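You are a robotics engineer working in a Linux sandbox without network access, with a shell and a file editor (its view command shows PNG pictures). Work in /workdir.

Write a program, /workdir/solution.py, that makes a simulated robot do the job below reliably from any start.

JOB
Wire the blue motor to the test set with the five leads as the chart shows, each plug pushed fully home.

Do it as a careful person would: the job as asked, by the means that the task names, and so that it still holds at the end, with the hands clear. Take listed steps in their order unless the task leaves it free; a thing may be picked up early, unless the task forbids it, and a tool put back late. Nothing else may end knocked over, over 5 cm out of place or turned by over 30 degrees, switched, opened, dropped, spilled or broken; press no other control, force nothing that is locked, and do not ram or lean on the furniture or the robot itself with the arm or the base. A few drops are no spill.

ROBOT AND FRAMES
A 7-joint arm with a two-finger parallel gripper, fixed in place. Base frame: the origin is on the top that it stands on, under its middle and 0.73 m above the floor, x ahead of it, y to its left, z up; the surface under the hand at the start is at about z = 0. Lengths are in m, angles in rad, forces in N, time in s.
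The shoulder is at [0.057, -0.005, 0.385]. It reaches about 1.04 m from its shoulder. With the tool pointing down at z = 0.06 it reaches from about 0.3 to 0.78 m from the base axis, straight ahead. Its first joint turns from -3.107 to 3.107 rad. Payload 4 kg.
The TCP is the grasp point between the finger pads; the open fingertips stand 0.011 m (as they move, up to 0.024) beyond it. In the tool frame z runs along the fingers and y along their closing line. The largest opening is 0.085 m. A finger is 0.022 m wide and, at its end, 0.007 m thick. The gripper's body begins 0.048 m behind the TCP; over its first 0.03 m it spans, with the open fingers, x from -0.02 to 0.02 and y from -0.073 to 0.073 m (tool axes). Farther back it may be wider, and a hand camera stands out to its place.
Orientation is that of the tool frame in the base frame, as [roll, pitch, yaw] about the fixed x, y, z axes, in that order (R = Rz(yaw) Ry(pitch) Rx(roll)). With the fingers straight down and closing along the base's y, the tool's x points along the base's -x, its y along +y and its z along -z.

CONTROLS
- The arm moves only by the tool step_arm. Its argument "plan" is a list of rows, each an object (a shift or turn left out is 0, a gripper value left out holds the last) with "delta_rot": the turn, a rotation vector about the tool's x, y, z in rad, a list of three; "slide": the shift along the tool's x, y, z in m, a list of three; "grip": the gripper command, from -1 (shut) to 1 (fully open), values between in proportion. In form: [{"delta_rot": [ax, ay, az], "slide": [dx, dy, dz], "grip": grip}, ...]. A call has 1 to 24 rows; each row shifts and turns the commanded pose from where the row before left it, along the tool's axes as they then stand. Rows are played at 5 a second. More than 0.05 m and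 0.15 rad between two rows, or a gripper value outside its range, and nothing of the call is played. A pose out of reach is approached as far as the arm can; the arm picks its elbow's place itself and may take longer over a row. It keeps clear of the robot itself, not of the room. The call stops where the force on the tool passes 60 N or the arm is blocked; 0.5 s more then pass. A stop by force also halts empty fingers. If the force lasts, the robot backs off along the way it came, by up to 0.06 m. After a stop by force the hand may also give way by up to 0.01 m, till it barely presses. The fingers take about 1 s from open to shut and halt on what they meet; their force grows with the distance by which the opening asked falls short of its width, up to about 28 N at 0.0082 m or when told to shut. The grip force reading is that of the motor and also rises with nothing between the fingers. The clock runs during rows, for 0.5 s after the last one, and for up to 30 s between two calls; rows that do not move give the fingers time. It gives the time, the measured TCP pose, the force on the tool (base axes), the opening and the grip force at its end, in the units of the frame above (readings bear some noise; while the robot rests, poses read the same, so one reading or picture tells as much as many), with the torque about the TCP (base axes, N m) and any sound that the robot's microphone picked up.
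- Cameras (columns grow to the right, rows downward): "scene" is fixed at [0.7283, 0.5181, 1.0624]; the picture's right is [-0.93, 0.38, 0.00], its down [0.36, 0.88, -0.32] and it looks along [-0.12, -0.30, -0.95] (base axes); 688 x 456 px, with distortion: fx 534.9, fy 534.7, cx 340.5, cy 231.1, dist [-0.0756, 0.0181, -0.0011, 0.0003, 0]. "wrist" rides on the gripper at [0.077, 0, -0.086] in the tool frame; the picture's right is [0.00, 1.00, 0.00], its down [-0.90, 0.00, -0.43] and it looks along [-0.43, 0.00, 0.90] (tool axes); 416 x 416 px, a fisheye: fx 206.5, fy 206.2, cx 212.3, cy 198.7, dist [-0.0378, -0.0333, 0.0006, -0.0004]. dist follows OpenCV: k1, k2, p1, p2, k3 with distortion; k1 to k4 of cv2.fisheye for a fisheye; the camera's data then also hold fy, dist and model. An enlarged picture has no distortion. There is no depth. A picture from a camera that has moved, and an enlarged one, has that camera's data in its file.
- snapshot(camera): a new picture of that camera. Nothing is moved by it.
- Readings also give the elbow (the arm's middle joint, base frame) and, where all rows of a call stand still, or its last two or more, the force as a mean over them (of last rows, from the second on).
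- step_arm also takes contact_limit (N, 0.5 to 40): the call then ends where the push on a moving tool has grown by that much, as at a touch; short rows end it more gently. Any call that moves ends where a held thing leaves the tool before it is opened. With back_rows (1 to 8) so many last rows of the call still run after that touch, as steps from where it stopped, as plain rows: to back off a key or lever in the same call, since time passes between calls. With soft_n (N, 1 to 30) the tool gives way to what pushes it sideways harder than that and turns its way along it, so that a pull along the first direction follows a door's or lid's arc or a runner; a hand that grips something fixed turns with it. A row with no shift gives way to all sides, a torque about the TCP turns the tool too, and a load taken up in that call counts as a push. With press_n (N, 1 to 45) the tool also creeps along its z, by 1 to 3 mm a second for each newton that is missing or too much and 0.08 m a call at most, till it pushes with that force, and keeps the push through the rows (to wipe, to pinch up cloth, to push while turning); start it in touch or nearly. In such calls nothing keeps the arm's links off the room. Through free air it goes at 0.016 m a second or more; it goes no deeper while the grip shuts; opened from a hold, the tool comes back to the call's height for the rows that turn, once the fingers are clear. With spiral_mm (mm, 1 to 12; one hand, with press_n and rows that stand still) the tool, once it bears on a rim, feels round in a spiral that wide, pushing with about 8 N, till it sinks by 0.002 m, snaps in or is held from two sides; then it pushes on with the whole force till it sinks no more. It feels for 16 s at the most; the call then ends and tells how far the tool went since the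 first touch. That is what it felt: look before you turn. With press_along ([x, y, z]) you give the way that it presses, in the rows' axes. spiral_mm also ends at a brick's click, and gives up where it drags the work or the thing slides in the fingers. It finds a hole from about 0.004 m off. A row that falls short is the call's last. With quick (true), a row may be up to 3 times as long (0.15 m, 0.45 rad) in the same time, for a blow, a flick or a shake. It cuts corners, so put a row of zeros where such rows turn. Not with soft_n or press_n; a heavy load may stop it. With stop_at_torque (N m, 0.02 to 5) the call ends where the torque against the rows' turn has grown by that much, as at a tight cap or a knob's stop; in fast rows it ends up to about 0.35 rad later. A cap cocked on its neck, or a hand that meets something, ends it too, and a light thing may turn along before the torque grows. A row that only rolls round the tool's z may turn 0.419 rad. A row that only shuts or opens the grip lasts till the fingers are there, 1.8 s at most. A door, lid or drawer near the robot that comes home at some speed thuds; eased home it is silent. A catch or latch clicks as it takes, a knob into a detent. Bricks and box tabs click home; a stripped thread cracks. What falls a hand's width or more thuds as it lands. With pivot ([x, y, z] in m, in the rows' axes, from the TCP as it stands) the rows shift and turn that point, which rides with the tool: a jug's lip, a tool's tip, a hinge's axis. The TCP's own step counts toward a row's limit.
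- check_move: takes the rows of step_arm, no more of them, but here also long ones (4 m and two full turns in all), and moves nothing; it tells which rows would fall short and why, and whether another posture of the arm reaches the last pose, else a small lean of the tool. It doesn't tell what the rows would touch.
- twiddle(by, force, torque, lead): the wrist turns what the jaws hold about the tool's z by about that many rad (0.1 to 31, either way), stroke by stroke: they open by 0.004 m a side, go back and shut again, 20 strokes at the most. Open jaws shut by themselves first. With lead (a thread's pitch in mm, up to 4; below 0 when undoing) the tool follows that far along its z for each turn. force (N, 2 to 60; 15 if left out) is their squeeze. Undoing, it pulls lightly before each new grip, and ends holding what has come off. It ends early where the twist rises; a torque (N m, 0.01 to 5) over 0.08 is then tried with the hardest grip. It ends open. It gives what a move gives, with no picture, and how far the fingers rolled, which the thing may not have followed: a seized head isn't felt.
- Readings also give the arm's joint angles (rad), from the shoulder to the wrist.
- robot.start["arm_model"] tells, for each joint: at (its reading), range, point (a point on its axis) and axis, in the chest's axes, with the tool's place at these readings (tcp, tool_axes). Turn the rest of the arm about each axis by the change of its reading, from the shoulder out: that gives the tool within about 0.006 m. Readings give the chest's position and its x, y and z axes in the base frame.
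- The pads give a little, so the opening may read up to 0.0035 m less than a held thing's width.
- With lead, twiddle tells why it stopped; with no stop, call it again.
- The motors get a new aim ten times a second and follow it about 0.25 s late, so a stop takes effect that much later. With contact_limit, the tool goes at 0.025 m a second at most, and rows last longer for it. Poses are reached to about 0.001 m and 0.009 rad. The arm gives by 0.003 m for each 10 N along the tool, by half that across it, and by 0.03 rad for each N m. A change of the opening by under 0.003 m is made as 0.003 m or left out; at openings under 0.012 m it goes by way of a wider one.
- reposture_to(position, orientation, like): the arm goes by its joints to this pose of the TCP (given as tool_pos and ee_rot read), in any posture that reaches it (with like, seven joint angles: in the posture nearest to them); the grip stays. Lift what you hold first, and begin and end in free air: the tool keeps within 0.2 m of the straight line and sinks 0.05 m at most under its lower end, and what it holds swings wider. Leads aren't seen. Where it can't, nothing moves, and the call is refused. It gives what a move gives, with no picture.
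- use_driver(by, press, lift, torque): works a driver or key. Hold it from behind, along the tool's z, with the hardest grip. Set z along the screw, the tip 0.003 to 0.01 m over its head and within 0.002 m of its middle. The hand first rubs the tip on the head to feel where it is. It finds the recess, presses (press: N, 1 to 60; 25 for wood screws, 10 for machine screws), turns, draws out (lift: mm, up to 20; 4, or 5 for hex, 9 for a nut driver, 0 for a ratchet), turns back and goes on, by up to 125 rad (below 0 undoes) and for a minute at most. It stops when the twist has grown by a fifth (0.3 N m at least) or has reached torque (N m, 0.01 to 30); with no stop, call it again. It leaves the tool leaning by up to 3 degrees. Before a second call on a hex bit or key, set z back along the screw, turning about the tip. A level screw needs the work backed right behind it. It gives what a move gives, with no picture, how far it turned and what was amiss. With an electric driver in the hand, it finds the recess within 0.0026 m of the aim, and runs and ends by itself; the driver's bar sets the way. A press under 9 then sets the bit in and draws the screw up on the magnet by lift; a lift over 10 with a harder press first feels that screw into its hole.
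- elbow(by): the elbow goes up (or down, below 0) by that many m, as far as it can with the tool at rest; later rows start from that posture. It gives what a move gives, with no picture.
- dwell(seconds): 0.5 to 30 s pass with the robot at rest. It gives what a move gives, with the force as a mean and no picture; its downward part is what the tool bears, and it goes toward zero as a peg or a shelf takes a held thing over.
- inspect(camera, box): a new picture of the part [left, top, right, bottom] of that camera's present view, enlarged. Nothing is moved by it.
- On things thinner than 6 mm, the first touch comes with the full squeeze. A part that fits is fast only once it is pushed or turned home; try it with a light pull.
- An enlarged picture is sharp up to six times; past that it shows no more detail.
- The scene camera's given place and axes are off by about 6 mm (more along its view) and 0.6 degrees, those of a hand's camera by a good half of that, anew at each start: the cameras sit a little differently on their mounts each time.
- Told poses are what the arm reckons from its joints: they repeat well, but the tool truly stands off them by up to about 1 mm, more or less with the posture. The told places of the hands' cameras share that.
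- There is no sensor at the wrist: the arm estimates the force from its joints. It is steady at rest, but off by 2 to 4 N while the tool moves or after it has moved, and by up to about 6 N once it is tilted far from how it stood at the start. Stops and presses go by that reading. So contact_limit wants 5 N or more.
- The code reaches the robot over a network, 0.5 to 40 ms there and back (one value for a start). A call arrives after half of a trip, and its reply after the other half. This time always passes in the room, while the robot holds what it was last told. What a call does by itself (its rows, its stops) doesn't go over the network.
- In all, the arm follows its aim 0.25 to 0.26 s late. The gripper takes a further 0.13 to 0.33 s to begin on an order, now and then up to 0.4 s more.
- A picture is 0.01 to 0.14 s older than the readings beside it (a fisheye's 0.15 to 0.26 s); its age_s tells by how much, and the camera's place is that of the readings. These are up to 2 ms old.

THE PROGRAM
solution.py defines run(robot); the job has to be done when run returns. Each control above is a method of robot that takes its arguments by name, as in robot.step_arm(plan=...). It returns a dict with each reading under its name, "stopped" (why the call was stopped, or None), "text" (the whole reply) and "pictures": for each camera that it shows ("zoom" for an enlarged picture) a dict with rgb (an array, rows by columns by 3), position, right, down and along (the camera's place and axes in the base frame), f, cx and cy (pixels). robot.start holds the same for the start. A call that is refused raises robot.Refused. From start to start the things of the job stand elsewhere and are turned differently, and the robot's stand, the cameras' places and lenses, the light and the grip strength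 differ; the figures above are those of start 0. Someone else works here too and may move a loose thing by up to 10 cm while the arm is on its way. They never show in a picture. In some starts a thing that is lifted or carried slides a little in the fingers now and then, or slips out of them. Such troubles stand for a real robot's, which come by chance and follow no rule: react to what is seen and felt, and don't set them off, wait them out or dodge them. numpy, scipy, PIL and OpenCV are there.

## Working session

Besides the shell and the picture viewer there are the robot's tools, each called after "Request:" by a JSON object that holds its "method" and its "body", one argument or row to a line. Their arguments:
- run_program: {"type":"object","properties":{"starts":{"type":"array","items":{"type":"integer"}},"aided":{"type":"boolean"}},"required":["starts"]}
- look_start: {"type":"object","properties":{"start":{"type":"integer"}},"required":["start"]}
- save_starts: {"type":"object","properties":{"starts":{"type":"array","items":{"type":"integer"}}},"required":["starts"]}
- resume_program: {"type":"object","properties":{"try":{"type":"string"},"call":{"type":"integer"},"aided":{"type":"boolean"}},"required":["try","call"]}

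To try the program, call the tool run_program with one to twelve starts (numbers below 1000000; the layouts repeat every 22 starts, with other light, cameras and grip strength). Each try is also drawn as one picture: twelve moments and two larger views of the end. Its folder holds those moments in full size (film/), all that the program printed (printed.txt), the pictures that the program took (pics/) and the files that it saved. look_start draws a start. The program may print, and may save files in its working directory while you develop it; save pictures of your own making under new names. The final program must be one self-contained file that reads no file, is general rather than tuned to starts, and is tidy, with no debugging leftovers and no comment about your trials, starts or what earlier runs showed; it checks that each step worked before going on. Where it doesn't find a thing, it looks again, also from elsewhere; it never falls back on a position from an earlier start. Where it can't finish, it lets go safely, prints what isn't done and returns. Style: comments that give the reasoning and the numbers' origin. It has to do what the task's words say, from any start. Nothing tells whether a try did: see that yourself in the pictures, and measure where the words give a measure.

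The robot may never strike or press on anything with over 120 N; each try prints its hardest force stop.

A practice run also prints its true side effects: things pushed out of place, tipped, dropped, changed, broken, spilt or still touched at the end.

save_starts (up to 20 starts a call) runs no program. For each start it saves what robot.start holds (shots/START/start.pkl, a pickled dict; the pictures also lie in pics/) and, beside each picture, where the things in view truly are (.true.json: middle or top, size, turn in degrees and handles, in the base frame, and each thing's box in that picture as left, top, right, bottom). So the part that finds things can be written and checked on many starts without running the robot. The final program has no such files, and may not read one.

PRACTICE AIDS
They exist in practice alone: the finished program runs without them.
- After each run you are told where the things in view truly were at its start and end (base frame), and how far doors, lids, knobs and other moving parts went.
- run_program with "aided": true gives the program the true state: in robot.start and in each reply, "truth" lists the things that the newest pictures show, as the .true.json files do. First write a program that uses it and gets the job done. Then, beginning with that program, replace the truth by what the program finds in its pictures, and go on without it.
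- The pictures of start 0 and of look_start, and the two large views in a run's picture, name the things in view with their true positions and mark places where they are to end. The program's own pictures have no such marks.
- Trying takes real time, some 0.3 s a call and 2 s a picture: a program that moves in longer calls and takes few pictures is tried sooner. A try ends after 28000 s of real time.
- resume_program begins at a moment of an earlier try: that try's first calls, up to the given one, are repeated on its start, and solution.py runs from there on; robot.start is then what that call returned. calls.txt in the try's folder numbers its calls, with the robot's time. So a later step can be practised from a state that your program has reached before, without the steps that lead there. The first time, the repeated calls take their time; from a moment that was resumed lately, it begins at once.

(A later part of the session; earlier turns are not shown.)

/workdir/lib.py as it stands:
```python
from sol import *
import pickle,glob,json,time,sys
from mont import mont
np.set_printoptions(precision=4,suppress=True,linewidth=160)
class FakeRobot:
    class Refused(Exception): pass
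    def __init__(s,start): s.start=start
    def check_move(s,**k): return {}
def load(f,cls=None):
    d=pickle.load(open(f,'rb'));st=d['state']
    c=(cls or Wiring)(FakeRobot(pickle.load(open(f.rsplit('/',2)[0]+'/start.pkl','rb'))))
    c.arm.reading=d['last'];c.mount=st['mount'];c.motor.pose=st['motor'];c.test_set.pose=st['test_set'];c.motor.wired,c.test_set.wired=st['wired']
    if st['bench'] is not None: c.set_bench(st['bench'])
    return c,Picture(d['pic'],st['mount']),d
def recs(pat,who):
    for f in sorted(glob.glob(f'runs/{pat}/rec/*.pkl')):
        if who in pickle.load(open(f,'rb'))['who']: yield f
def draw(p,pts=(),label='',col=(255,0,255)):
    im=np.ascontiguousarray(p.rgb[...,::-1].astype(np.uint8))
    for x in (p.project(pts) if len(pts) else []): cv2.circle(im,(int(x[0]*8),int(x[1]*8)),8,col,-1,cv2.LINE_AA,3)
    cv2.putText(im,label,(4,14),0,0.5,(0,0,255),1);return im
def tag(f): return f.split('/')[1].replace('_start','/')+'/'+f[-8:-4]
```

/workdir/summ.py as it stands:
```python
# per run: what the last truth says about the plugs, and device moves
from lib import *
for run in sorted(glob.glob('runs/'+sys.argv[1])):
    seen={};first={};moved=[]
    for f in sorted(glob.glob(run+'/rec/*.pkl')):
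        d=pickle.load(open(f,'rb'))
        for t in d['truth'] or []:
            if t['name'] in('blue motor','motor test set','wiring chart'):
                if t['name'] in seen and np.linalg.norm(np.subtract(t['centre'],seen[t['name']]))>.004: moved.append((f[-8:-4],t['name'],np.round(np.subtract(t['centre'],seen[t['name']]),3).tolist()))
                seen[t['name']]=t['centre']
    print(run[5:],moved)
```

Request:
{"method": "run_program", "body": {
  "starts": [22,23,24,25,26,27,28,30,31,33,34,36],
  "aided": true
}}

```text
start 22: the program ran to its end; ended at 993 s after 605 calls; force stops 0; side effects: none; picture: runs/015_start22/film.png
truly, at the start (base frame, m): red test lead middle [0.563, 0.268, 0.002]; red plug middle [0.873, 0.281, 0.006], turned 30.0 degrees; red plug middle [0.254, 0.255, 0.006], turned 52.0 degrees; black test lead middle [0.631, 0.202, 0.003]; black plug middle [0.939, 0.188, 0.006], turned 84.0 degrees; black plug middle [0.326, 0.225, 0.006], turned -75.0 degrees; yellow test lead middle [0.492, 0.32, 0.002]; yellow plug middle [0.801, 0.315, 0.006], turned 62.0 degrees; yellow plug middle [0.182, 0.325, 0.006], turned 51.0 degrees; blue test lead middle [0.461, 0.215, 0.002]; blue plug middle [0.765, 0.227, 0.006], turned 109.0 degrees; blue plug middle [0.155, 0.202, 0.006], turned 93.0 degrees; green test lead middle [0.488, 0.289, 0.002]; green plug middle [0.796, 0.298, 0.006], turned 91.0 degrees; green plug middle [0.179, 0.295, 0.006], turned 80.0 degrees; blue motor middle [0.384, 0.061, 0.069], turned 164.0 degrees
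truly, at the end (base frame, m): red test lead middle [0.566, 0.152, 0.117]; red plug middle [0.74, 0.116, 0.081], turned 82.0 degrees; red plug middle [0.416, 0.034, 0.149], turned -107.0 degrees; black test lead middle [0.635, 0.294, -0.005]; black plug middle [0.7, 0.11, 0.081], turned 113.0 degrees; black plug middle [0.614, 0.385, -0.252], turned 60.0 degrees; yellow test lead middle [0.531, 0.154, 0.087]; yellow plug middle [0.661, 0.104, 0.081], turned 99.0 degrees; yellow plug middle [0.408, 0.074, 0.149], turned -106.0 degrees; blue test lead middle [0.513, 0.154, 0.104]; blue plug middle [0.622, 0.098, 0.081], turned 99.0 degrees; blue plug middle [0.379, 0.045, 0.149], turned -106.0 degrees; green test lead middle [0.425, 0.148, 0.102]; green plug middle [0.582, 0.092, 0.081], turned 142.0 degrees; green plug middle [0.343, 0.056, 0.149], turned -91.0 degrees; motor test set middle [0.667, 0.066, 0.035], turned -172.0 degrees

start 23: the program ran to its end; ended at 938 s after 646 calls; force stops 0; side effects: none; picture: runs/015_start23/film.png
truly, at the start (base frame, m): red test lead middle [0.685, -0.085, 0.002]; red plug middle [0.914, -0.293, 0.006], turned 7.0 degrees; red plug middle [0.456, 0.123, 0.006], turned -3.0 degrees; black test lead middle [0.599, -0.115, 0.002]; black plug middle [0.812, -0.339, 0.006], turned 15.0 degrees; black plug middle [0.385, 0.109, 0.006], turned 24.0 degrees; yellow test lead middle [0.672, -0.003, 0.002]; yellow plug middle [0.894, -0.217, 0.006], turned 19.0 degrees; yellow plug middle [0.448, 0.212, 0.006], turned 14.0 degrees; blue test lead middle [0.544, -0.002, 0.002]; blue plug middle [0.758, -0.226, 0.006], turned 12.0 degrees; blue plug middle [0.329, 0.221, 0.006], turned 30.0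 degrees; green test lead middle [0.592, 0.03, 0.002]; green plug middle [0.817, -0.183, 0.006], turned 33.0 degrees; green plug middle [0.367, 0.242, 0.006], turned 35.0 degrees; blue motor middle [0.403, -0.075, 0.069], turned 155.0 degrees
truly, at the end (base frame, m): red test lead middle [0.6, -0.135, 0.122]; red plug middle [0.669, -0.299, 0.081], turned 42.0 degrees; red plug middle [0.43, -0.106, 0.149], turned -116.0 degrees; black test lead middle [0.535, -0.11, 0.09]; black plug middle [0.642, -0.269, 0.081], turned 43.0 degrees; black plug middle [0.394, -0.05, 0.149], turned -115.0 degrees; yellow test lead middle [0.604, -0.057, 0.007]; yellow plug middle [0.821, -0.254, 0.007], turned -178.0 degrees; yellow plug middle [0.368, 0.11, 0.007], turned 103.0 degrees; blue test lead middle [0.531, -0.079, 0.095]; blue plug middle [0.588, -0.21, 0.081], turned 42.0 degrees; blue plug middle [0.396, -0.09, 0.149], turned -115.0 degrees; green test lead middle [0.499, -0.056, 0.107]; green plug middle [0.561, -0.181, 0.081], turned 43.0 degrees; green plug middle [0.361, -0.074, 0.149], turned -114.0 degrees; motor test set middle [0.587, -0.265, 0.035], turned 132.0 degrees

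start 24: the program ran to its end; ended at 836 s after 517 calls; force stops 0; side effects: none; picture: runs/015_start24/film.png
truly, at the start (base frame, m): red test lead middle [0.493, 0.326, 0.003]; red plug middle [0.799, 0.316, 0.006], turned 71.0 degrees; red plug middle [0.186, 0.348, 0.006], turned 89.0 degrees; black test lead middle [0.504, 0.336, 0.005]; black plug middle [0.804, 0.374, 0.006], turned -91.0 degrees; black plug middle [0.205, 0.294, 0.006], turned 119.0 degrees; yellow test lead middle [0.438, 0.434, 0.002]; yellow plug middle [0.748, 0.442, 0.006], turned 64.0 degrees; yellow plug middle [0.129, 0.426, 0.006], turned 59.0 degrees; blue test lead middle [0.418, 0.312, 0.004]; blue plug middle [0.722, 0.336, 0.006], turned 107.0 degrees; blue plug middle [0.112, 0.311, 0.006], turned -89.0 degrees; green test lead middle [0.416, 0.376, 0.002]; green plug middle [0.726, 0.386, 0.006], turned 79.0 degrees; green plug middle [0.107, 0.365, 0.006], turned 80.0 degrees; blue motor middle [0.333, 0.167, 0.069], turned 171.0 degrees
truly, at the end (base frame, m): red test lead middle [0.514, 0.251, 0.117]; red plug middle [0.685, 0.199, 0.081], turned 138.0 degrees; red plug middle [0.368, 0.144, 0.149], turned -114.0 degrees; black test lead middle [0.456, 0.258, 0.095]; black plug middle [0.645, 0.203, 0.081], turned 84.0 degrees; black plug middle [0.317, 0.189, 0.149], turned -84.0 degrees; yellow test lead middle [0.464, 0.272, 0.102]; yellow plug middle [0.605, 0.206, 0.081], turned 85.0 degrees; yellow plug middle [0.355, 0.183, 0.149], turned -68.0 degrees; blue test lead middle [0.429, 0.26, 0.102]; blue plug middle [0.565, 0.21, 0.081], turned 84.0 degrees; blue plug middle [0.331, 0.15, 0.149], turned -84.0 degrees; green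 test lead middle [0.415, 0.262, 0.101]; green plug middle [0.526, 0.214, 0.081], turned 84.0 degrees; green plug middle [0.293, 0.156, 0.149], turned -69.0 degrees; motor test set middle [0.602, 0.169, 0.035], turned 175.0 degrees

start 25: the program ran to its end; ended at 582 s after 332 calls; force stops 0; side effects: none; picture: runs/015_start25/film.png
truly, at the start (base frame, m): red test lead middle [0.602, 0.346, 0.003]; red plug middle [0.908, 0.381, 0.006], turned -87.0 degrees; red plug middle [0.295, 0.307, 0.006], turned 91.0 degrees; black test lead middle [0.621, 0.315, 0.002]; black plug middle [0.927, 0.278, 0.006], turned -113.0 degrees; black plug middle [0.316, 0.349, 0.006], turned 106.0 degrees; yellow test lead middle [0.521, 0.476, 0.002]; yellow plug middle [0.83, 0.476, 0.006], turned 63.0 degrees; yellow plug middle [0.211, 0.474, 0.006], turned 58.0 degrees; blue test lead middle [0.493, 0.365, 0.003]; blue plug middle [0.8, 0.354, 0.008], turned 88.0 degrees; blue plug middle [0.183, 0.359, 0.006], turned -88.0 degrees; green test lead middle [0.453, 0.438, 0.002]; green plug middle [0.763, 0.446, 0.006], turned 78.0 degrees; green plug middle [0.144, 0.429, 0.006], turned 80.0 degrees; wiring chart middle [0.817, -0.038, 0.133], turned 175.0 degrees
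truly, at the end (base frame, m): red test lead middle [0.604, 0.344, 0.003]; red plug middle [0.909, 0.381, 0.006], turned 92.0 degrees; red plug middle [0.299, 0.362, 0.006], turned -92.0 degrees; black test lead middle [0.544, 0.302, 0.064]; black plug middle [0.813, 0.304, 0.006], turned 71.0 degrees; black plug middle [0.374, 0.216, 0.149], turned -94.0 degrees; yellow test lead middle [0.532, 0.31, 0.098]; yellow plug middle [0.669, 0.253, 0.081], turned 80.0 degrees; yellow plug middle [0.412, 0.214, 0.149], turned -92.0 degrees; blue test lead middle [0.529, 0.319, 0.076]; blue plug middle [0.787, 0.348, 0.007], turned 85.0 degrees; blue plug middle [0.392, 0.18, 0.149], turned -76.0 degrees; green test lead middle [0.453, 0.292, 0.099]; green plug middle [0.59, 0.266, 0.081], turned 37.0 degrees; green plug middle [0.354, 0.181, 0.149], turned -62.0 degrees; blue motor middle [0.392, 0.196, 0.069], turned 178.0 degrees

start 26: the program ran to its end; ended at 797 s after 482 calls; force stops 0; side effects: none; picture: runs/015_start26/film.png
truly, at the start (base frame, m): red test lead middle [0.573, 0.286, 0.003]; red plug middle [0.88, 0.258, 0.006], turned 64.0 degrees; red plug middle [0.275, 0.353, 0.006], turned 73.0 degrees; black test lead middle [0.586, 0.328, 0.002]; black plug middle [0.885, 0.363, 0.006], turned 78.0 degrees; black plug middle [0.286, 0.292, 0.006], turned -33.0 degrees; yellow test lead middle [0.487, 0.433, 0.002]; yellow plug middle [0.796, 0.429, 0.006], turned 62.0 degrees; yellow plug middle [0.177, 0.437, 0.006], turned 57.0 degrees; blue test lead middle [0.494, 0.321, 0.005]; blue plug middle [0.797, 0.315, 0.006], turned -100.0 degrees; blue plug middle [0.19, 0.339, 0.006], turned 77.0 degrees; green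 test lead middle [0.49, 0.402, 0.002]; green plug middle [0.8, 0.4, 0.006], turned 76.0 degrees; green plug middle [0.181, 0.402, 0.006], turned 78.0 degrees; blue motor middle [0.381, 0.143, 0.069], turned -163.0 degrees
truly, at the end (base frame, m): red test lead middle [0.539, 0.252, 0.064]; red plug middle [0.805, 0.274, 0.006], turned -101.0 degrees; red plug middle [0.423, 0.138, 0.149], turned -117.0 degrees; black test lead middle [0.507, 0.239, 0.098]; black plug middle [0.695, 0.204, 0.081], turned 40.0 degrees; black plug middle [0.358, 0.155, 0.149], turned -73.0 degrees; yellow test lead middle [0.523, 0.258, 0.093]; yellow plug middle [0.656, 0.209, 0.081], turned 84.0 degrees; yellow plug middle [0.394, 0.166, 0.149], turned -73.0 degrees; blue test lead middle [0.504, 0.243, 0.068]; blue plug middle [0.751, 0.296, 0.007], turned 108.0 degrees; blue plug middle [0.387, 0.126, 0.15], turned -116.0 degrees; green test lead middle [0.481, 0.234, 0.118]; green plug middle [0.576, 0.218, 0.081], turned 38.0 degrees; green plug middle [0.35, 0.115, 0.149], turned -58.0 degrees; motor test set middle [0.651, 0.171, 0.035], turned 174.0 degrees

start 27: the program ran to its end; ended at 966 s after 609 calls; force stops 0; side effects: none; picture: runs/015_start27/film.png
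truly, at the start (base frame, m): red test lead middle [0.601, -0.034, 0.003]; red plug middle [0.81, -0.262, 0.006], turned -60.0 degrees; red plug middle [0.395, 0.198, 0.007], turned 127.0 degrees; black test lead middle [0.489, -0.033, 0.003]; black plug middle [0.718, -0.24, 0.006], turned 42.0 degrees; black plug middle [0.263, 0.178, 0.006], turned -126.0 degrees; yellow test lead middle [0.672, -0.024, 0.002]; yellow plug middle [0.869, -0.263, 0.006], turned 22.0 degrees; yellow plug middle [0.474, 0.213, 0.006], turned -4.0 degrees; blue test lead middle [0.581, -0.128, 0.002]; blue plug middle [0.769, -0.365, 0.006], turned -73.0 degrees; blue plug middle [0.407, 0.115, 0.006], turned 44.0 degrees; green test lead middle [0.546, 0.054, 0.002]; green plug middle [0.788, -0.139, 0.007], turned 145.0 degrees; green plug middle [0.312, 0.255, 0.006], turned 39.0 degrees; blue motor middle [0.344, -0.05, 0.069], turned 144.0 degrees
truly, at the end (base frame, m): red test lead middle [0.516, -0.12, 0.111]; red plug middle [0.615, -0.291, 0.081], turned -66.0 degrees; red plug middle [0.365, -0.087, 0.149], turned 8.0 degrees; black test lead middle [0.473, -0.109, 0.116]; black plug middle [0.591, -0.259, 0.081], turned 25.0 degrees; black plug middle [0.34, -0.024, 0.149], turned -112.0 degrees; yellow test lead middle [0.518, -0.099, 0.092]; yellow plug middle [0.566, -0.228, 0.084], turned 39.0 degrees; yellow plug middle [0.371, -0.046, 0.149], turned -111.0 degrees; blue test lead middle [0.456, -0.073, 0.105]; blue plug middle [0.541, -0.197, 0.084], turned 40.0 degrees; blue plug middle [0.374, -0.075, 0.149], turned 24.0 degrees; green test lead middle [0.42, -0.028, 0.087]; green plug middle [0.516, -0.165, 0.081], turned 84.0 degrees; green plug middle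 [0.304, -0.042, 0.149], turned -96.0 degrees; motor test set middle [0.536, -0.251, 0.035], turned 128.0 degrees

start 28: the program crashed; ended at 46 s after 32 calls; force stops 0; side effects: none; picture: runs/015_start28/film.png
truly, at the start (base frame, m): red test lead middle [0.563, 0.249, 0.008]; red plug middle [0.871, 0.229, 0.006], turned 90.0 degrees; red plug middle [0.255, 0.264, 0.006], turned -87.0 degrees; black test lead middle [0.627, 0.254, 0.005]; black plug middle [0.935, 0.282, 0.006], turned 90.0 degrees; black plug middle [0.322, 0.199, 0.007], turned -81.0 degrees; yellow test lead middle [0.557, 0.323, 0.002]; yellow plug middle [0.866, 0.308, 0.006], turned 61.0 degrees; yellow plug middle [0.248, 0.337, 0.006], turned 47.0 degrees; blue test lead middle [0.465, 0.235, 0.002]; blue plug middle [0.772, 0.222, 0.006], turned 104.0 degrees; blue plug middle [0.158, 0.247, 0.006], turned 88.0 degrees; green test lead middle [0.433, 0.294, 0.002]; green plug middle [0.742, 0.295, 0.006], turned 78.0 degrees; green plug middle [0.123, 0.292, 0.006], turned 79.0 degrees; blue motor middle [0.365, 0.095, 0.069], turned 174.0 degrees
truly, at the end (base frame, m): red test lead middle [0.563, 0.249, 0.008]; red plug middle [0.871, 0.229, 0.006], turned 90.0 degrees; red plug middle [0.255, 0.264, 0.006], turned -87.0 degrees; black test lead middle [0.627, 0.254, 0.005]; black plug middle [0.935, 0.282, 0.006], turned 90.0 degrees; black plug middle [0.322, 0.199, 0.007], turned -81.0 degrees; yellow test lead middle [0.557, 0.323, 0.002]; yellow plug middle [0.866, 0.308, 0.006], turned 61.0 degrees; yellow plug middle [0.248, 0.337, 0.006], turned 47.0 degrees; blue test lead middle [0.465, 0.235, 0.002]; blue plug middle [0.772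, 0.222, 0.006], turned 104.0 degrees; blue plug middle [0.158, 0.247, 0.006], turned 88.0 degrees; green test lead middle [0.433, 0.294, 0.002]; green plug middle [0.742, 0.295, 0.006], turned 78.0 degrees; green plug middle [0.123, 0.292, 0.006], turned 79.0 degrees; blue motor middle [0.365, 0.095, 0.069], turned 174.0 degrees
Traceback (most recent call last):
  File "/workdir/exp.py", line 13, in run
    try: c.work()
         ~~~~~~^^
  File "/workdir/sol.py", line 1362, in work
    self.survey()
    ~~~~~~~~~~~^^
  File "/workdir/sol.py", line 985, in survey
    if not self.go_to(view_pose(middle, 0.21, side + rad(swing), rad(tilt), rad(10)) for swing in (0, 30, -30)):
           ~~~~~~~~~~^^^^^^^^^^^^^^^^^^^^^^^^^^^^^^^^^^^^^^^^^^^^^^^^^^^^^^^^^^^^^^^^^^^^^^^^^^^^^^^^^^^^^^^^^^
  File "/workdir/sol.py", line 927, in go_to
    if self.arm.travel(way, boxes):
       ~~~~~~~~~~~~~~~^^^^^^^^^^^^
  File "/workdir/sol.py", line 421, in travel
    self.move(way[:1])
    ~~~~~~~~~^^^^^^^^^
  File "/workdir/sol.py", line 351, in move
    raise Trouble(f"the arm stopped: {self.reading['stopped']}")
sol.Trouble: the arm stopped: stopped in row 15: the arm was blocked (upper arm on something outside); the commanded pose is now the measured one

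start 30: the program ran to its end; ended at 815 s after 570 calls; force stops 0; side effects: none; picture: runs/015_start30/film.png
truly, at the start (base frame, m): red test lead middle [0.519, 0.247, 0.003]; red plug middle [0.828, 0.26, 0.006], turned 86.0 degrees; red plug middle [0.212, 0.265, 0.007], turned 164.0 degrees; black test lead middle [0.538, 0.164, 0.003]; black plug middle [0.847, 0.159, 0.006], turned 82.0 degrees; black plug middle [0.229, 0.167, 0.006], turned 9.0 degrees; yellow test lead middle [0.603, 0.323, 0.002]; yellow plug middle [0.912, 0.314, 0.006], turned 61.0 degrees; yellow plug middle [0.293, 0.331, 0.006], turned 56.0 degrees; blue test lead middle [0.494, 0.182, 0.002]; blue plug middle [0.796, 0.214, 0.006], turned 94.0 degrees; blue plug middle [0.192, 0.136, 0.006], turned -80.0 degrees; green test lead middle [0.413, 0.256, 0.003]; green plug middle [0.717, 0.293, 0.006], turned 96.0 degrees; green plug middle [0.108, 0.235, 0.006], turned 94.0 degrees; wiring chart middle [0.605, -0.193, 0.133], turned -173.0 degrees
truly, at the end (base frame, m): red test lead middle [0.56, 0.144, 0.09]; red plug middle [0.726, 0.1, 0.081], turned 89.0 degrees; red plug middle [0.418, 0.061, 0.149], turned -85.0 degrees; black test lead middle [0.528, 0.137, 0.067]; black plug middle [0.796, 0.147, 0.006], turned 86.0 degrees; black plug middle [0.358, 0.092, 0.149], turned -85.0 degrees; yellow test lead middle [0.559, 0.19, 0.058]; yellow plug middle [0.815, 0.315, 0.006], turned 114.0 degrees; yellow plug middle [0.396, 0.095, 0.149], turned -85.0 degrees; blue test lead middle [0.518, 0.133, 0.095]; blue plug middle [0.609, 0.072, 0.081], turned 59.0 degrees; blue plug middle [0.38, 0.058, 0.149], turned -126.0 degrees; green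 test lead middle [0.427, 0.205, 0.006]; green plug middle [0.724, 0.252, 0.007], turned 120.0 degrees; green plug middle [0.12, 0.229, 0.006], turned -96.0 degrees; motor test set middle [0.657, 0.044, 0.035], turned -167.0 degrees

start 31: the program ran to its end; ended at 883 s after 620 calls; force stops 0; side effects: none; picture: runs/015_start31/film.png
truly, at the start (base frame, m): red test lead middle [0.548, 0.294, 0.002]; red plug middle [0.858, 0.288, 0.006], turned 48.0 degrees; red plug middle [0.239, 0.299, 0.006], turned 36.0 degrees; black test lead middle [0.523, 0.232, 0.002]; black plug middle [0.833, 0.229, 0.006], turned 60.0 degrees; black plug middle [0.214, 0.235, 0.006], turned 70.0 degrees; yellow test lead middle [0.554, 0.379, 0.002]; yellow plug middle [0.863, 0.383, 0.006], turned 63.0 degrees; yellow plug middle [0.244, 0.374, 0.006], turned 59.0 degrees; blue test lead middle [0.435, 0.279, 0.002]; blue plug middle [0.744, 0.275, 0.006], turned 57.0 degrees; blue plug middle [0.125, 0.281, 0.006], turned 75.0 degrees; green test lead middle [0.439, 0.328, 0.002]; green plug middle [0.749, 0.325, 0.006], turned 76.0 degrees; green plug middle [0.13, 0.329, 0.006], turned 78.0 degrees; blue motor middle [0.38, 0.135, 0.069], turned -165.0 degrees
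truly, at the end (base frame, m): red test lead middle [0.583, 0.248, 0.083]; red plug middle [0.848, 0.287, 0.006], turned 91.0 degrees; red plug middle [0.421, 0.128, 0.149], turned -76.0 degrees; black test lead middle [0.475, 0.209, 0.064]; black plug middle [0.736, 0.226, 0.006], turned 91.0 degrees; black plug middle [0.357, 0.149, 0.149], turned -77.0 degrees; yellow test lead middle [0.513, 0.236, 0.093]; yellow plug middle [0.656, 0.173, 0.081], turned 93.0 degrees; yellow plug middle [0.394, 0.158, 0.149], turned -76.0 degrees; blue test lead middle [0.498, 0.22, 0.101]; blue plug middle [0.616, 0.171, 0.081], turned 93.0 degrees; blue plug middle [0.384, 0.119, 0.149], turned -124.0 degrees; green test lead middle [0.457, 0.217, 0.092]; green plug middle [0.577, 0.168, 0.081], turned 93.0 degrees; green plug middle [0.348, 0.109, 0.149], turned -75.0 degrees; motor test set middle [0.659, 0.135, 0.035], turned -177.0 degrees

start 33: the program ran to its end; ended at 811 s after 517 calls; force stops 0; side effects: none; picture: runs/015_start33/film.png
truly, at the start (base frame, m): red test lead middle [0.49, 0.207, 0.002]; red plug middle [0.8, 0.212, 0.006], turned 51.0 degrees; red plug middle [0.181, 0.202, 0.006], turned 40.0 degrees; black test lead middle [0.554, 0.25, 0.002]; black plug middle [0.863, 0.263, 0.006], turned 63.0 degrees; black plug middle [0.245, 0.237, 0.006], turned 73.0 degrees; yellow test lead middle [0.478, 0.376, 0.002]; yellow plug middle [0.787, 0.37, 0.006], turned 62.0 degrees; yellow plug middle [0.168, 0.381, 0.006], turned 57.0 degrees; blue test lead middle [0.459, 0.264, 0.002]; blue plug middle [0.768, 0.279, 0.006], turned 61.0 degrees; blue plug middle [0.15, 0.247, 0.006], turned 79.0 degrees; green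 test lead middle [0.478, 0.341, 0.002]; green plug middle [0.788, 0.336, 0.006], turned 76.0 degrees; green plug middle [0.169, 0.346, 0.006], turned 78.0 degrees; blue motor middle [0.381, 0.107, 0.069], turned 166.0 degrees
truly, at the end (base frame, m): red test lead middle [0.537, 0.183, 0.132]; red plug middle [0.743, 0.137, 0.081], turned 120.0 degrees; red plug middle [0.414, 0.081, 0.149], turned -103.0 degrees; black test lead middle [0.527, 0.205, 0.108]; black plug middle [0.703, 0.137, 0.081], turned 89.0 degrees; black plug middle [0.368, 0.13, 0.15], turned -88.0 degrees; yellow test lead middle [0.543, 0.061, 0.1]; yellow plug middle [0.663, 0.138, 0.081], turned 104.0 degrees; yellow plug middle [0.404, 0.121, 0.149], turned -91.0 degrees; blue test lead middle [0.505, 0.205, 0.12]; blue plug middle [0.623, 0.138, 0.081], turned 105.0 degrees; blue plug middle [0.377, 0.091, 0.149], turned -104.0 degrees; green test lead middle [0.482, 0.205, 0.116]; green plug middle [0.583, 0.139, 0.081], turned 105.0 degrees; green plug middle [0.34, 0.1, 0.149], turned -90.0 degrees; motor test set middle [0.663, 0.1, 0.035], turned 179.0 degrees

start 34: the program ran to its end; ended at 743 s after 478 calls; force stops 0; side effects: none; picture: runs/015_start34/film.png
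truly, at the start (base frame, m): red test lead middle [0.547, 0.364, 0.002]; red plug middle [0.856, 0.377, 0.006], turned 64.0 degrees; red plug middle [0.237, 0.359, 0.006], turned 57.0 degrees; black test lead middle [0.581, 0.316, 0.003]; black plug middle [0.884, 0.331, 0.006], turned -87.0 degrees; black plug middle [0.278, 0.295, 0.006], turned -71.0 degrees; yellow test lead middle [0.495, 0.436, 0.002]; yellow plug middle [0.804, 0.435, 0.006], turned 63.0 degrees; yellow plug middle [0.185, 0.436, 0.006], turned 55.0 degrees; blue test lead middle [0.459, 0.297, 0.003]; blue plug middle [0.768, 0.322, 0.006], turned -78.0 degrees; blue plug middle [0.15, 0.271, 0.006], turned 87.0 degrees; green test lead middle [0.46, 0.384, 0.002]; green plug middle [0.767, 0.417, 0.006], turned 77.0 degrees; green plug middle [0.15, 0.379, 0.006], turned 65.0 degrees; wiring chart middle [0.597, -0.056, 0.133], turned -172.0 degrees
truly, at the end (base frame, m): red test lead middle [0.544, 0.27, 0.122]; red plug middle [0.717, 0.222, 0.081], turned 97.0 degrees; red plug middle [0.402, 0.16, 0.149], turned -89.0 degrees; black test lead middle [0.541, 0.281, 0.062]; black plug middle [0.818, 0.33, 0.006], turned 104.0 degrees; black plug middle [0.355, 0.208, 0.149], turned -88.0 degrees; yellow test lead middle [0.503, 0.282, 0.099]; yellow plug middle [0.638, 0.211, 0.081], turned 98.0 degrees; yellow plug middle [0.392, 0.199, 0.149], turned -73.0 degrees; blue test lead middle [0.471, 0.277, 0.074]; blue plug middle [0.723, 0.29, 0.006], turned 88.0 degrees; blue plug middle [0.365, 0.169, 0.149], turned 1.0 degrees; green test lead middle [0.445, 0.271, 0.104]; green plug middle [0.558, 0.2, 0.081], turned 98.0 degrees; green plug middle [0.328, 0.177, 0.149],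 turned -73.0 degrees; motor test set middle [0.643, 0.173, 0.035], turned -172.0 degrees

start 36: the program ran to its end; ended at 1237 s after 793 calls; force stops 0; side effects: none; picture: runs/015_start36/film.png
truly, at the start (base frame, m): red test lead middle [0.528, 0.313, 0.002]; red plug middle [0.838, 0.322, 0.006], turned 52.0 degrees; red plug middle [0.219, 0.307, 0.006], turned 22.0 degrees; black test lead middle [0.508, 0.241, 0.002]; black plug middle [0.817, 0.233, 0.006], turned 60.0 degrees; black plug middle [0.199, 0.249, 0.006], turned 69.0 degrees; yellow test lead middle [0.482, 0.379, 0.002]; yellow plug middle [0.792, 0.387, 0.006], turned 64.0 degrees; yellow plug middle [0.173, 0.369, 0.006], turned 59.0 degrees; blue test lead middle [0.375, 0.285, 0.002]; blue plug middle [0.685, 0.274, 0.006], turned 56.0 degrees; blue plug middle [0.066, 0.294, 0.006], turned 76.0 degrees; green test lead middle [0.411, 0.336, 0.002]; green plug middle [0.721, 0.345, 0.006], turned 78.0 degrees; green plug middle [0.102, 0.325, 0.006], turned 80.0 degrees; blue motor middle [0.316, 0.148, 0.069], turned 176.0 degrees
truly, at the end (base frame, m): red test lead middle [0.401, 0.22, 0.082]; red plug middle [0.367, 0.128, 0.147], turned -21.0 degrees; red plug middle [0.394, 0.125, 0.13], turned 0.0 degrees; black test lead middle [0.428, 0.246, 0.064]; black plug middle [0.638, 0.158, 0.081], turned -125.0 degrees; black plug middle [0.26, 0.397, 0.008], turned 78.0 degrees; yellow test lead middle [0.52, 0.224, 0.075]; yellow plug middle [0.767, 0.254, 0.007], turned 98.0 degrees; yellow plug middle [0.336, 0.165, 0.149], turned -80.0 degrees; blue test lead middle [0.454, 0.199, 0.104]; blue plug middle [0.56, 0.175, 0.081], turned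 77.0 degrees; blue plug middle [0.315, 0.131, 0.149], turned -81.0 degrees; green test lead middle [0.391, 0.234, 0.091]; green plug middle [0.521, 0.184, 0.081], turned 77.0 degrees; green plug middle [0.277, 0.133, 0.149], turned -63.0 degrees; motor test set middle [0.591, 0.13, 0.035], turned 168.0 degrees
```

```bash
cd /workdir; cat > dbg.sh <<'EOF'
#!/bin/bash
for d in /workdir/runs/$1; do echo -n "## $(basename $d)"; awk '/^[0-9]/{n=$1} /^DBG/{ if ($2=="rings") next; if ($2=="=====") printf "\n[%s]", n; $1=""; printf "%s;", $0}' $d/log.txt | sed "s/===== //; s/  */ /g; s/\[ /[/g; s/'//g; s/np.float64//g; s/, /,/g; s/test set/set/; s/; the commanded pose is now the measured one//; s/0\.0*\([0-9]\)/.&/g; s/\.0\./\./g; s/TROUBLE/!!/g" | grep -v "${2:-zzzz}"; echo; done
EOF
./dbg.sh '015*' '^\[[0-9]*\] [a-z]* [a-z]*; over [^;]*; home [^;]*;$'; python3 summ.py '015*'
```

```text
## 015_start22
[47] black motor; nogrip [(0,0,(.04),(.032))]; rough [.015,.018,.0,.0,.0,.004] [[-.35,-.13],[-.33,-.12]];
[70] black motor; over [-.5 .5 -.7]; regrip [-3.2 -.1 -4.2]; !! the plug didnt snap home;
[106] black motor; nogrip [(1,0,(.01),(-.019))]; !! there is no way to get at the black plug;
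[126] black motor; nogrip [(1,0,(.01),(-.019))]; !! there is no way to get at the black plug;
[146] black set; nogrip [(1,0,(.01),(-.019))]; rough [.015,.018,.349,.0,.0,.004] [[.17,-.16],[.19,-.13]];
[167] black set; over [2.1 0. -.4]; regrip [-4.9 -.5 -6.6]; home -90 [.8 -.9 -.5];
[203] yellow motor; nogrip [(0,0,(.003),(.082))]; rough [.015,.018,.0,.0,.0,.004] [[-.49,-.02],[-.5,-.1]];
[229] yellow motor; over [1.3 .1 .1]; regrip [-1.9 .1 -4. ]; home -90 [.1 0. -.6];
[263] yellow set; nogrip [(0,0,(-.006),(.078))]; rough [.007,.018,.698,.0,.0,.004] [[.16,-.03],[.19,-.11]]; !! the arm stopped: stopped in row 5: the held thing left the tool;
[284] yellow set; nogrip [(0,0,(.021),(.073))]; rough [.023,.018,.349,.0,.0,.004] [[.16,-.05],[.18,-.13]];
[307] yellow set; over [1.1 -.1 -.9]; spiral -.0005; home -90 [-1.5 -.3 1.1];
[340] green motor; over [1.6 .2 0. ]; regrip [-5. -.3 -6. ]; home -75 [.3 -0. -.6];
[376] green set; nogrip [(1,0,(.053),(-.001))]; rough [.03,.018,.698,.0,.0,.004] [[.03,-.2],[.06,-.17]];
[397] green set; noroute 12; rough [.007,.018,.349,.0,.0,.004] [[.06,-.18],[.08,-.05]]; !! the green plug has moved;
[540] red set; over [2.2 0. .5]; spiral .003; home -105 [1.8 .4 -1.6];
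[605] END 9 real 1119;

## 015_start23
[47] black motor; nogrip [(1,0,(.014),(.003))]; rough [.015,.018,.0,.0,.0,.004] [[-.42,-.16],[-.42,-.17]];
[98] black set; nogrip [(1,0,(.004),(-.012))]; rough [.027,.018,.698,-.244,.0,.001] [[.13,-.18],[.17,-.13]];
[150] yellow motor; over [-.6 .1 .4]; regrip [-2.6 -.2 -1.4]; !! the plug didnt snap home;
[188] yellow motor; nogrip [(0,0,(.027),(.146))]; rough [.015,.018,.0,.0,.0,.004] [[-.43,-.05],[-.45,-.05]];
[208] yellow motor; nogrip [(0,0,(.023),(.145))]; rough [.015,.018,.0,.0,.0,.004] [[-.45,-.06],[-.46,-.17]];
[229] yellow motor; over [.7 .1 .4]; regrip [-1.7 -0. -.5]; !! the plug didnt snap home;
[266] yellow set; nogrip [(0,0,(.004),(.097))]; rough [.015,.018,.698,.0,.0,.004] [[.16,-.03],[.18,-.12]];
[289] yellow set; over [.3 -.2 -1. ]; regrip [-2.4 -.8 -2.2]; !! the plug didnt snap home;
[330] yellow set; over [.5 0. -.7]; regrip [-1.4 -.3 -.4]; !! the plug didnt snap home;
[370] yellow set; over [.7 .1 .2]; regrip [.4 -.6 1.4]; !! the plug didnt snap home;
[646] END 8 real 1045;

## 015_start24
[52] black motor; nogrip [(1,0,(.022),(.001))]; rough [.023,.018,.0,.0,.0,.004] [[-.41,-.18],[-.48,-.21]];
[104] black set; nogrip [(0,0,(-.004),(.041))]; rough [.015,.018,.698,.0,.0,.004] [[.14,-.1],[.19,-.1]];
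[157] yellow motor; nogrip [(0,0,(.029),(.126))]; rough [.015,.018,.0,.0,.0,.004] [[-.48,-.04],[-.48,-.06]];
[341] blue set; nogrip [(0,0,(.062),(.014))]; rough [.015,.018,.349,.0,.0,.004] [[.11,-.14],[.11,-.11]];
[427] red set; !! the arm stopped: stopped in row 4: the arm was blocked (upper arm on something outside);
[517] END 10 real 868;

## 015_start25
[84] black set; nogrip [(1,0,(.01),(-.016))]; !! there is no way to get at the black plug;
[92] black set; nogrip [(1,0,(.01),(-.016))]; !! there is no way to get at the black plug;
[99] black set; nogrip [(1,0,(.01),(-.016))]; !! there is no way to get at the black plug;
[106] black set; nogrip [(1,0,(.01),(-.016))]; !! there is no way to get at the black plug;
[241] blue motor; over [-.1 .4 .3]; spiral -.0009; home -75 [.3 -.5 .8];
[277] blue set; nogrip [(0,0,(.015),(.01))]; !! there is no way to get at the blue plug;
[285] blue set; nogrip [(0,0,(.015),(.01))]; !! there is no way to get at the blue plug;
[292] blue set; nogrip [(0,0,(.015),(.01))]; !! there is no way to get at the blue plug;
[299] blue set; nogrip [(0,0,(.015),(.01))]; !! there is no way to get at the blue plug;
[306] red motor; nogrip [(1,0,1.0,(-.011))]; rough [.015,.018,.698,.0,1.0,.004] [[-.38,-.21],[-.38,-.17]]; !! the arm stopped: stopped in row 6: the held thing left the tool;
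[325] red motor; !! the arm stopped: the arm was blocked (upper arm on something outside);
[332] red motor; !! no loose red plug is to be seen;
[332] red motor; !! no loose red plug is to be seen;
[332] red set; !! no loose red plug is to be seen;
[332] red set; !! no loose red plug is to be seen;
[332] red set; !! no loose red plug is to be seen;
[332] red set; !! no loose red plug is to be seen;
[332] END 6 real 638;

## 015_start26
[47] black motor; noroute 12; rough [.015,.018,.0,.0,.0,.004] [[-.37,-.17],[-.39,-.18]];
[99] black set; over [1.8 -.2 -1.3]; push not stopped; home -90 [3.5 -.5 2.6];
[160] yellow set; nogrip [(0,0,(-.005),(.096))]; rough [.03,.018,.698,.0,.0,.004] [[.14,-.03],[.13,-.1]];
[213] green motor; !! the arm stopped: stopped in row 6: the held thing left the tool;
[301] blue motor; over [.3 .2 .5]; regrip [2.5 .2 3.5]; !! the plug didnt snap home;
[337] blue motor; over [-3.9 0. 1.7]; regrip [3.7 -.1 6.5]; home -90 [3.5 -.3 4.7];
[369] blue set; nogrip [(1,0,(.096),(-.015))]; !! there is no way to get at the blue plug;
[376] blue set; nogrip [(1,0,(.095),(-.015))]; !! there is no way to get at the blue plug;
[382] blue set; nogrip [(1,0,(.095),(-.015))]; !! there is no way to get at the blue plug;
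[388] blue set; nogrip [(1,0,(.095),(-.015))]; !! there is no way to get at the blue plug;
[423] red set; nogrip [(1,0,(.008),(-.013))]; !! there is no way to get at the red plug;
[430] red set; nogrip [(1,0,(.008),(-.013))]; !! there is no way to get at the red plug;
[436] red set; nogrip [(1,0,(.008),(-.013))]; !! there is no way to get at the red plug;
[442] red set; nogrip [(1,0,(.008),(-.013))]; !! there is no way to get at the red plug;
[482] END 8 real 898;

## 015_start27
[82] black set; nogrip [(1,0,(.058),(-.002))]; rough [.015,.018,.0,.0,.0,.004] [[.13,-.18],[.13,-.17]];
[165] yellow set; over [.4 -.1 -1.7]; regrip [-2.3 -.2 -1.8]; !! the plug didnt snap home;
[304] blue motor; over [.3 .1 .3]; regrip [-1.8 -.1 -1.2]; !! the plug didnt snap home;
[342] blue motor; over [-6.7 .5 3.3]; spiral .0025; regrip [3.9 -.4 6.9]; !! the plug didnt snap home;
[374] blue motor; nogrip [(1,0,(.004),(-.004))]; !! there is no way to get at the blue plug;
[380] blue motor; nogrip [(1,0,(.004),(-.004))]; !! there is no way to get at the blue plug;
[386] blue set; nogrip [(1,0,(.052),(-.009))]; rough [.015,.018,.349,-.244,.0,.001] [[.14,-.21],[.16,-.19]];
[442] red motor; nogrip [(1,0,(.02),(-.025))]; rough [.015,.018,.0,.0,.0,.004] [[-.39,-.16],[-.39,-.14]];
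[465] red motor; noroute 12; rough [.015,.018,.0,.0,.0,.004] [[-.39,-.13],[-.39,-.11]];
[489] red motor; noroute 12; rough [.015,.018,.0,.0,.0,.004] [[-.39,-.1],[-.41,-.09]];
[609] END 9 real 1271;

## 015_start28
[32] END 0 real 31;

## 015_start30
[47] black motor; nogrip [(1,0,(.015),(-.027))]; rough [.015,.018,.349,.0,.0,.004] [[-.44,-.2],[-.44,-.15]];
[102] black set; nogrip [(1,0,(.013),(-.023))]; !! there is no way to get at the black plug;
[109] black set; nogrip [(1,0,(.013),(-.024))]; !! there is no way to get at the black plug;
[115] black set; nogrip [(1,0,(.013),(-.023))]; !! there is no way to get at the black plug;
[121] black set; nogrip [(1,0,(.013),(-.023))]; !! there is no way to get at the black plug;
[155] yellow set; nogrip [(0,0,(.02),(.098))]; !! there is no way to get at the yellow plug;
[162] yellow set; nogrip [(0,0,(.02),(.098))]; !! there is no way to get at the yellow plug;
[168] yellow set; nogrip [(0,0,(.021),(.098))]; !! there is no way to get at the yellow plug;
[174] yellow set; nogrip [(0,0,(.021),(.098))]; !! there is no way to get at the yellow plug;
[180] green motor; nogrip [(1,0,(.027),(-.02))]; !! there is no way to get at the green plug;
[190] green motor; nogrip [(1,0,(.027),(-.02))]; !! there is no way to get at the green plug;
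[200] green motor; nogrip [(1,0,(.027),(-.02))]; !! there is no way to get at the green plug;
[210] green motor; nogrip [(1,0,(.027),(-.02))]; !! there is no way to get at the green plug;
[220] green set; nogrip [(0,0,(.069),(.096))]; rough [.015,.018,.349,.0,.0,.004] [[.07,-.07],[.08,-.12]];
[240] green set; nogrip [(0,0,(.041),(.056))]; rough [.023,.018,.0,.0,.0,.004] [[.08,-.12],[.08,-.08]];
[264] green set; nogrip [(0,0,(.063),(.093))]; rough [.015,.018,.349,.0,.0,.004] [[.08,-.08],[.08,-.12]];
[285] green set; nogrip [(0,0,(.042),(.056))]; rough [.015,.018,.0,.0,.0,.004] [[.08,-.12],[.08,-.08]];
[307] blue motor; nogrip [(1,0,(.069),(-.03))]; rough [.015,.018,.349,.0,.0,.004] [[-.47,-.23],[-.48,-.16]];
[329] blue motor; over [-.5 .5 .6]; regrip [-2.6 -.2 -1.4]; !! the plug didnt snap home;
[396] blue set; nogrip [(1,0,(.017),(-.004))]; rough [.015,.018,.349,.0,.0,.004] [[.15,-.16],[.13,-.15]];
[446] red motor; nogrip [(0,0,(.066),(.048))]; rough [.015,.018,.0,.0,.0,.004] [[-.45,-.1],[-.45,-.08]];
[570] END 6 real 792;

## 015_start31
[47] black motor; nogrip [(1,0,(.017),(-.011))]; rough [.015,.018,.0,.0,.0,.004] [[-.45,-.18],[-.46,-.18]];
[102] black set; nogrip [(1,0,(.009),(-.025))]; !! there is no way to get at the black plug;
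[124] black set; nogrip [(1,0,(.008),(-.025))]; !! there is no way to get at the black plug;
[145] black set; nogrip [(1,0,(.009),(-.025))]; !! there is no way to get at the black plug;
[166] black set; nogrip [(1,0,(.008),(-.025))]; !! there is no way to get at the black plug;
[217] yellow set; nogrip [(0,0,(.014),(.059))]; rough [.015,.018,.698,.0,.0,.004] [[.15,-.04],[.18,-.09]];
[238] yellow set; nogrip [(0,0,(.017),(.048))]; rough [.015,.018,.698,.0,.0,.004] [[.18,-.08],[.2,-.08]];
[365] blue motor; over [-.2 .2 .8]; regrip [-2.2 -.5 -1.3]; !! the plug didnt snap home;
[404] blue motor; over [-0. -.1 .5]; regrip [-2.7 -.8 -1.7]; !! the plug didnt snap home;
[477] blue set; nogrip [(0,0,(.073),(.002))]; rough [.03,.018,.698,.0,.0,.004] [[.1,-.14],[.1,-.09]];
[561] red set; nogrip [(1,0,1.0,(.004))]; !! there is no way to get at the red plug;
[568] red set; nogrip [(1,0,1.0,(.004))]; !! there is no way to get at the red plug;
[574] red set; nogrip [(1,0,1.0,(.004))]; !! there is no way to get at the red plug;
[580] red set; nogrip [(1,0,1.0,(.004))]; !! there is no way to get at the red plug;
[620] END 8 real 892;

## 015_start33
[52] black motor; nogrip [(0,0,(.033),(-.009))]; rough [.015,.018,.0,.0,.0,.004] [[-.43,-.18],[-.45,-.13]];
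[137] yellow motor; nogrip [(0,0,(.007),(.114))]; rough [.015,.018,.0,.0,.0,.004] [[-.51,-.04],[-.51,-.12]];
[192] yellow set; nogrip [(0,0,(.0),(.104))]; rough [.023,.018,.349,.0,.0,.004] [[.14,-.04],[.19,-.14]];
[372] red motor; nogrip [(1,0,1.0,(-.001))]; rough [.015,.018,.349,.0,.0,.004] [[-.49,-.22],[-.47,-.17]];
[426] red set; nogrip [(1,0,1.0,(-.002))]; rough [.015,.018,.349,-.244,.0,.001] [[.1,-.19],[.1,-.16]];
[517] END 10 real 815;

## 015_start34
[53] black motor; nogrip [(0,0,(.042),(-.02))]; rough [.007,.018,.698,.0,1.0,.004] [[-.37,-.17],[-.36,-.14]];
[111] black set; nogrip [(1,0,(.027),(-.006))]; !! there is no way to get at the black plug;
[118] black set; nogrip [(1,0,(.027),(-.006))]; !! there is no way to get at the black plug;
[124] black set; nogrip [(1,0,(.027),(-.006))]; !! there is no way to get at the black plug;
[130] black set; nogrip [(1,0,(.027),(-.006))]; !! there is no way to get at the black plug;
[167] yellow set; nogrip [(0,0,(-.005),(.087))]; rough [.007,.018,.698,.0,.0,.004] [[.15,-.03],[.25,-.16]];
[291] blue motor; nogrip [(1,0,1.0,(-.0))]; rough [.03,.018,.698,.0,.0,.004] [[-.53,-.22],[-.55,-.16]];
[352] blue set; nogrip [(0,0,(.065),(-.021))]; !! there is no way to get at the blue plug;
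[359] blue set; nogrip [(0,0,(.066),(-.021))]; !! there is no way to get at the blue plug;
[365] blue set; nogrip [(0,0,(.064),(-.021))]; !! there is no way to get at the blue plug;
[371] blue set; nogrip [(0,0,(.066),(-.021))]; !! there is no way to get at the blue plug;
[478] END 8 real 723;

## 015_start36
[52] black motor; nogrip [(1,0,(.013),(-.03))]; rough [.015,.018,.0,.0,.0,.004] [[-.4,-.17],[-.35,-.08]];
[72] black motor; nogrip [(0,0,(.014),(.068))]; rough [.015,.018,.0,.0,.0,.004] [[-.35,-.08],[-.35,-.05]];
[93] black motor; nogrip [(0,0,(.035),(.084))]; rough [.015,.018,.0,.0,.0,.004] [[-.35,-.05],[-.38,-.07]];
[114] black motor; over [1.6 0. -1.5]; spiral .0026; regrip [-3.5 3.4 8.8]; !! the plug didnt snap home;
[153] black set; nogrip [(1,0,(-.003),(.009))]; rough [.015,.018,.349,.0,.0,.004] [[.14,-.15],[.18,-.14]];
[175] black set; over [-.2 -.1 .9]; push not stopped; home -90 [3.4 -.3 5.4];
[236] yellow set; nogrip [(0,0,(.0),(.097))]; rough [.015,.018,.349,.0,.0,.004] [[.17,-.04],[.17,-.13]];
[257] yellow set; over [-.1 -.2 .8]; regrip [-2.1 -.3 -1.7]; !! the plug didnt snap home;
[293] yellow set; over [-7. -.2 2.4]; spiral .0017; regrip [-8.1 -1.1 -4.1]; !! the plug didnt snap home;
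[325] yellow set; noroute 10; rough [.015,.018,.349,.0,.0,.004] [[.08,-.21],[.18,-.14]];
[384] green set; over [2.6 -0. -1.5]; spiral .0025; home -90 [3.2 .1 -2.6];
[418] blue motor; nogrip [(1,0,1.0,(-.003))]; rough [.015,.018,.0,.244,.0,.001] [[-.54,-.12],[-.54,-.09]];
[478] blue set; nogrip [(0,0,(.049),(.012))]; rough [.015,.018,.0,.0,.0,.004] [[.1,-.12],[.1,-.06]];
[531] red motor; !! the arm stopped: stopped in row 12: the held thing left the tool;
[550] red motor; nogrip [(1,0,1.0,(.0))]; rough [.027,.018,.349,.244,.0,.001] [[-.37,-.16],[-.38,-.13]]; !! the arm stopped: stopped in row 4: the held thing left the tool;
[571] red motor; over [2.3 .1 -.8]; spiral .0028; regrip [4.2 -5.1 4.2]; !! the plug didnt snap home;
[604] red motor; over [-.2 -.2 -.9]; spiral .0028; regrip [2.5 -5.5 7.3]; !! the plug didnt snap home;
[644] red set; !! no loose red plug is to be seen;
[671] red set; !! no loose red plug is to be seen;
[703] red set; !! no loose red plug is to be seen;
[733] red set; !! no loose red plug is to be seen;
[793] END 6 real 1463;

015_start22 []
015_start23 []
015_start24 []
015_start25 []
015_start26 []
015_start27 []
015_start28 []
015_start30 []
015_start31 []
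015_start33 []
015_start34 []
015_start36 []
```

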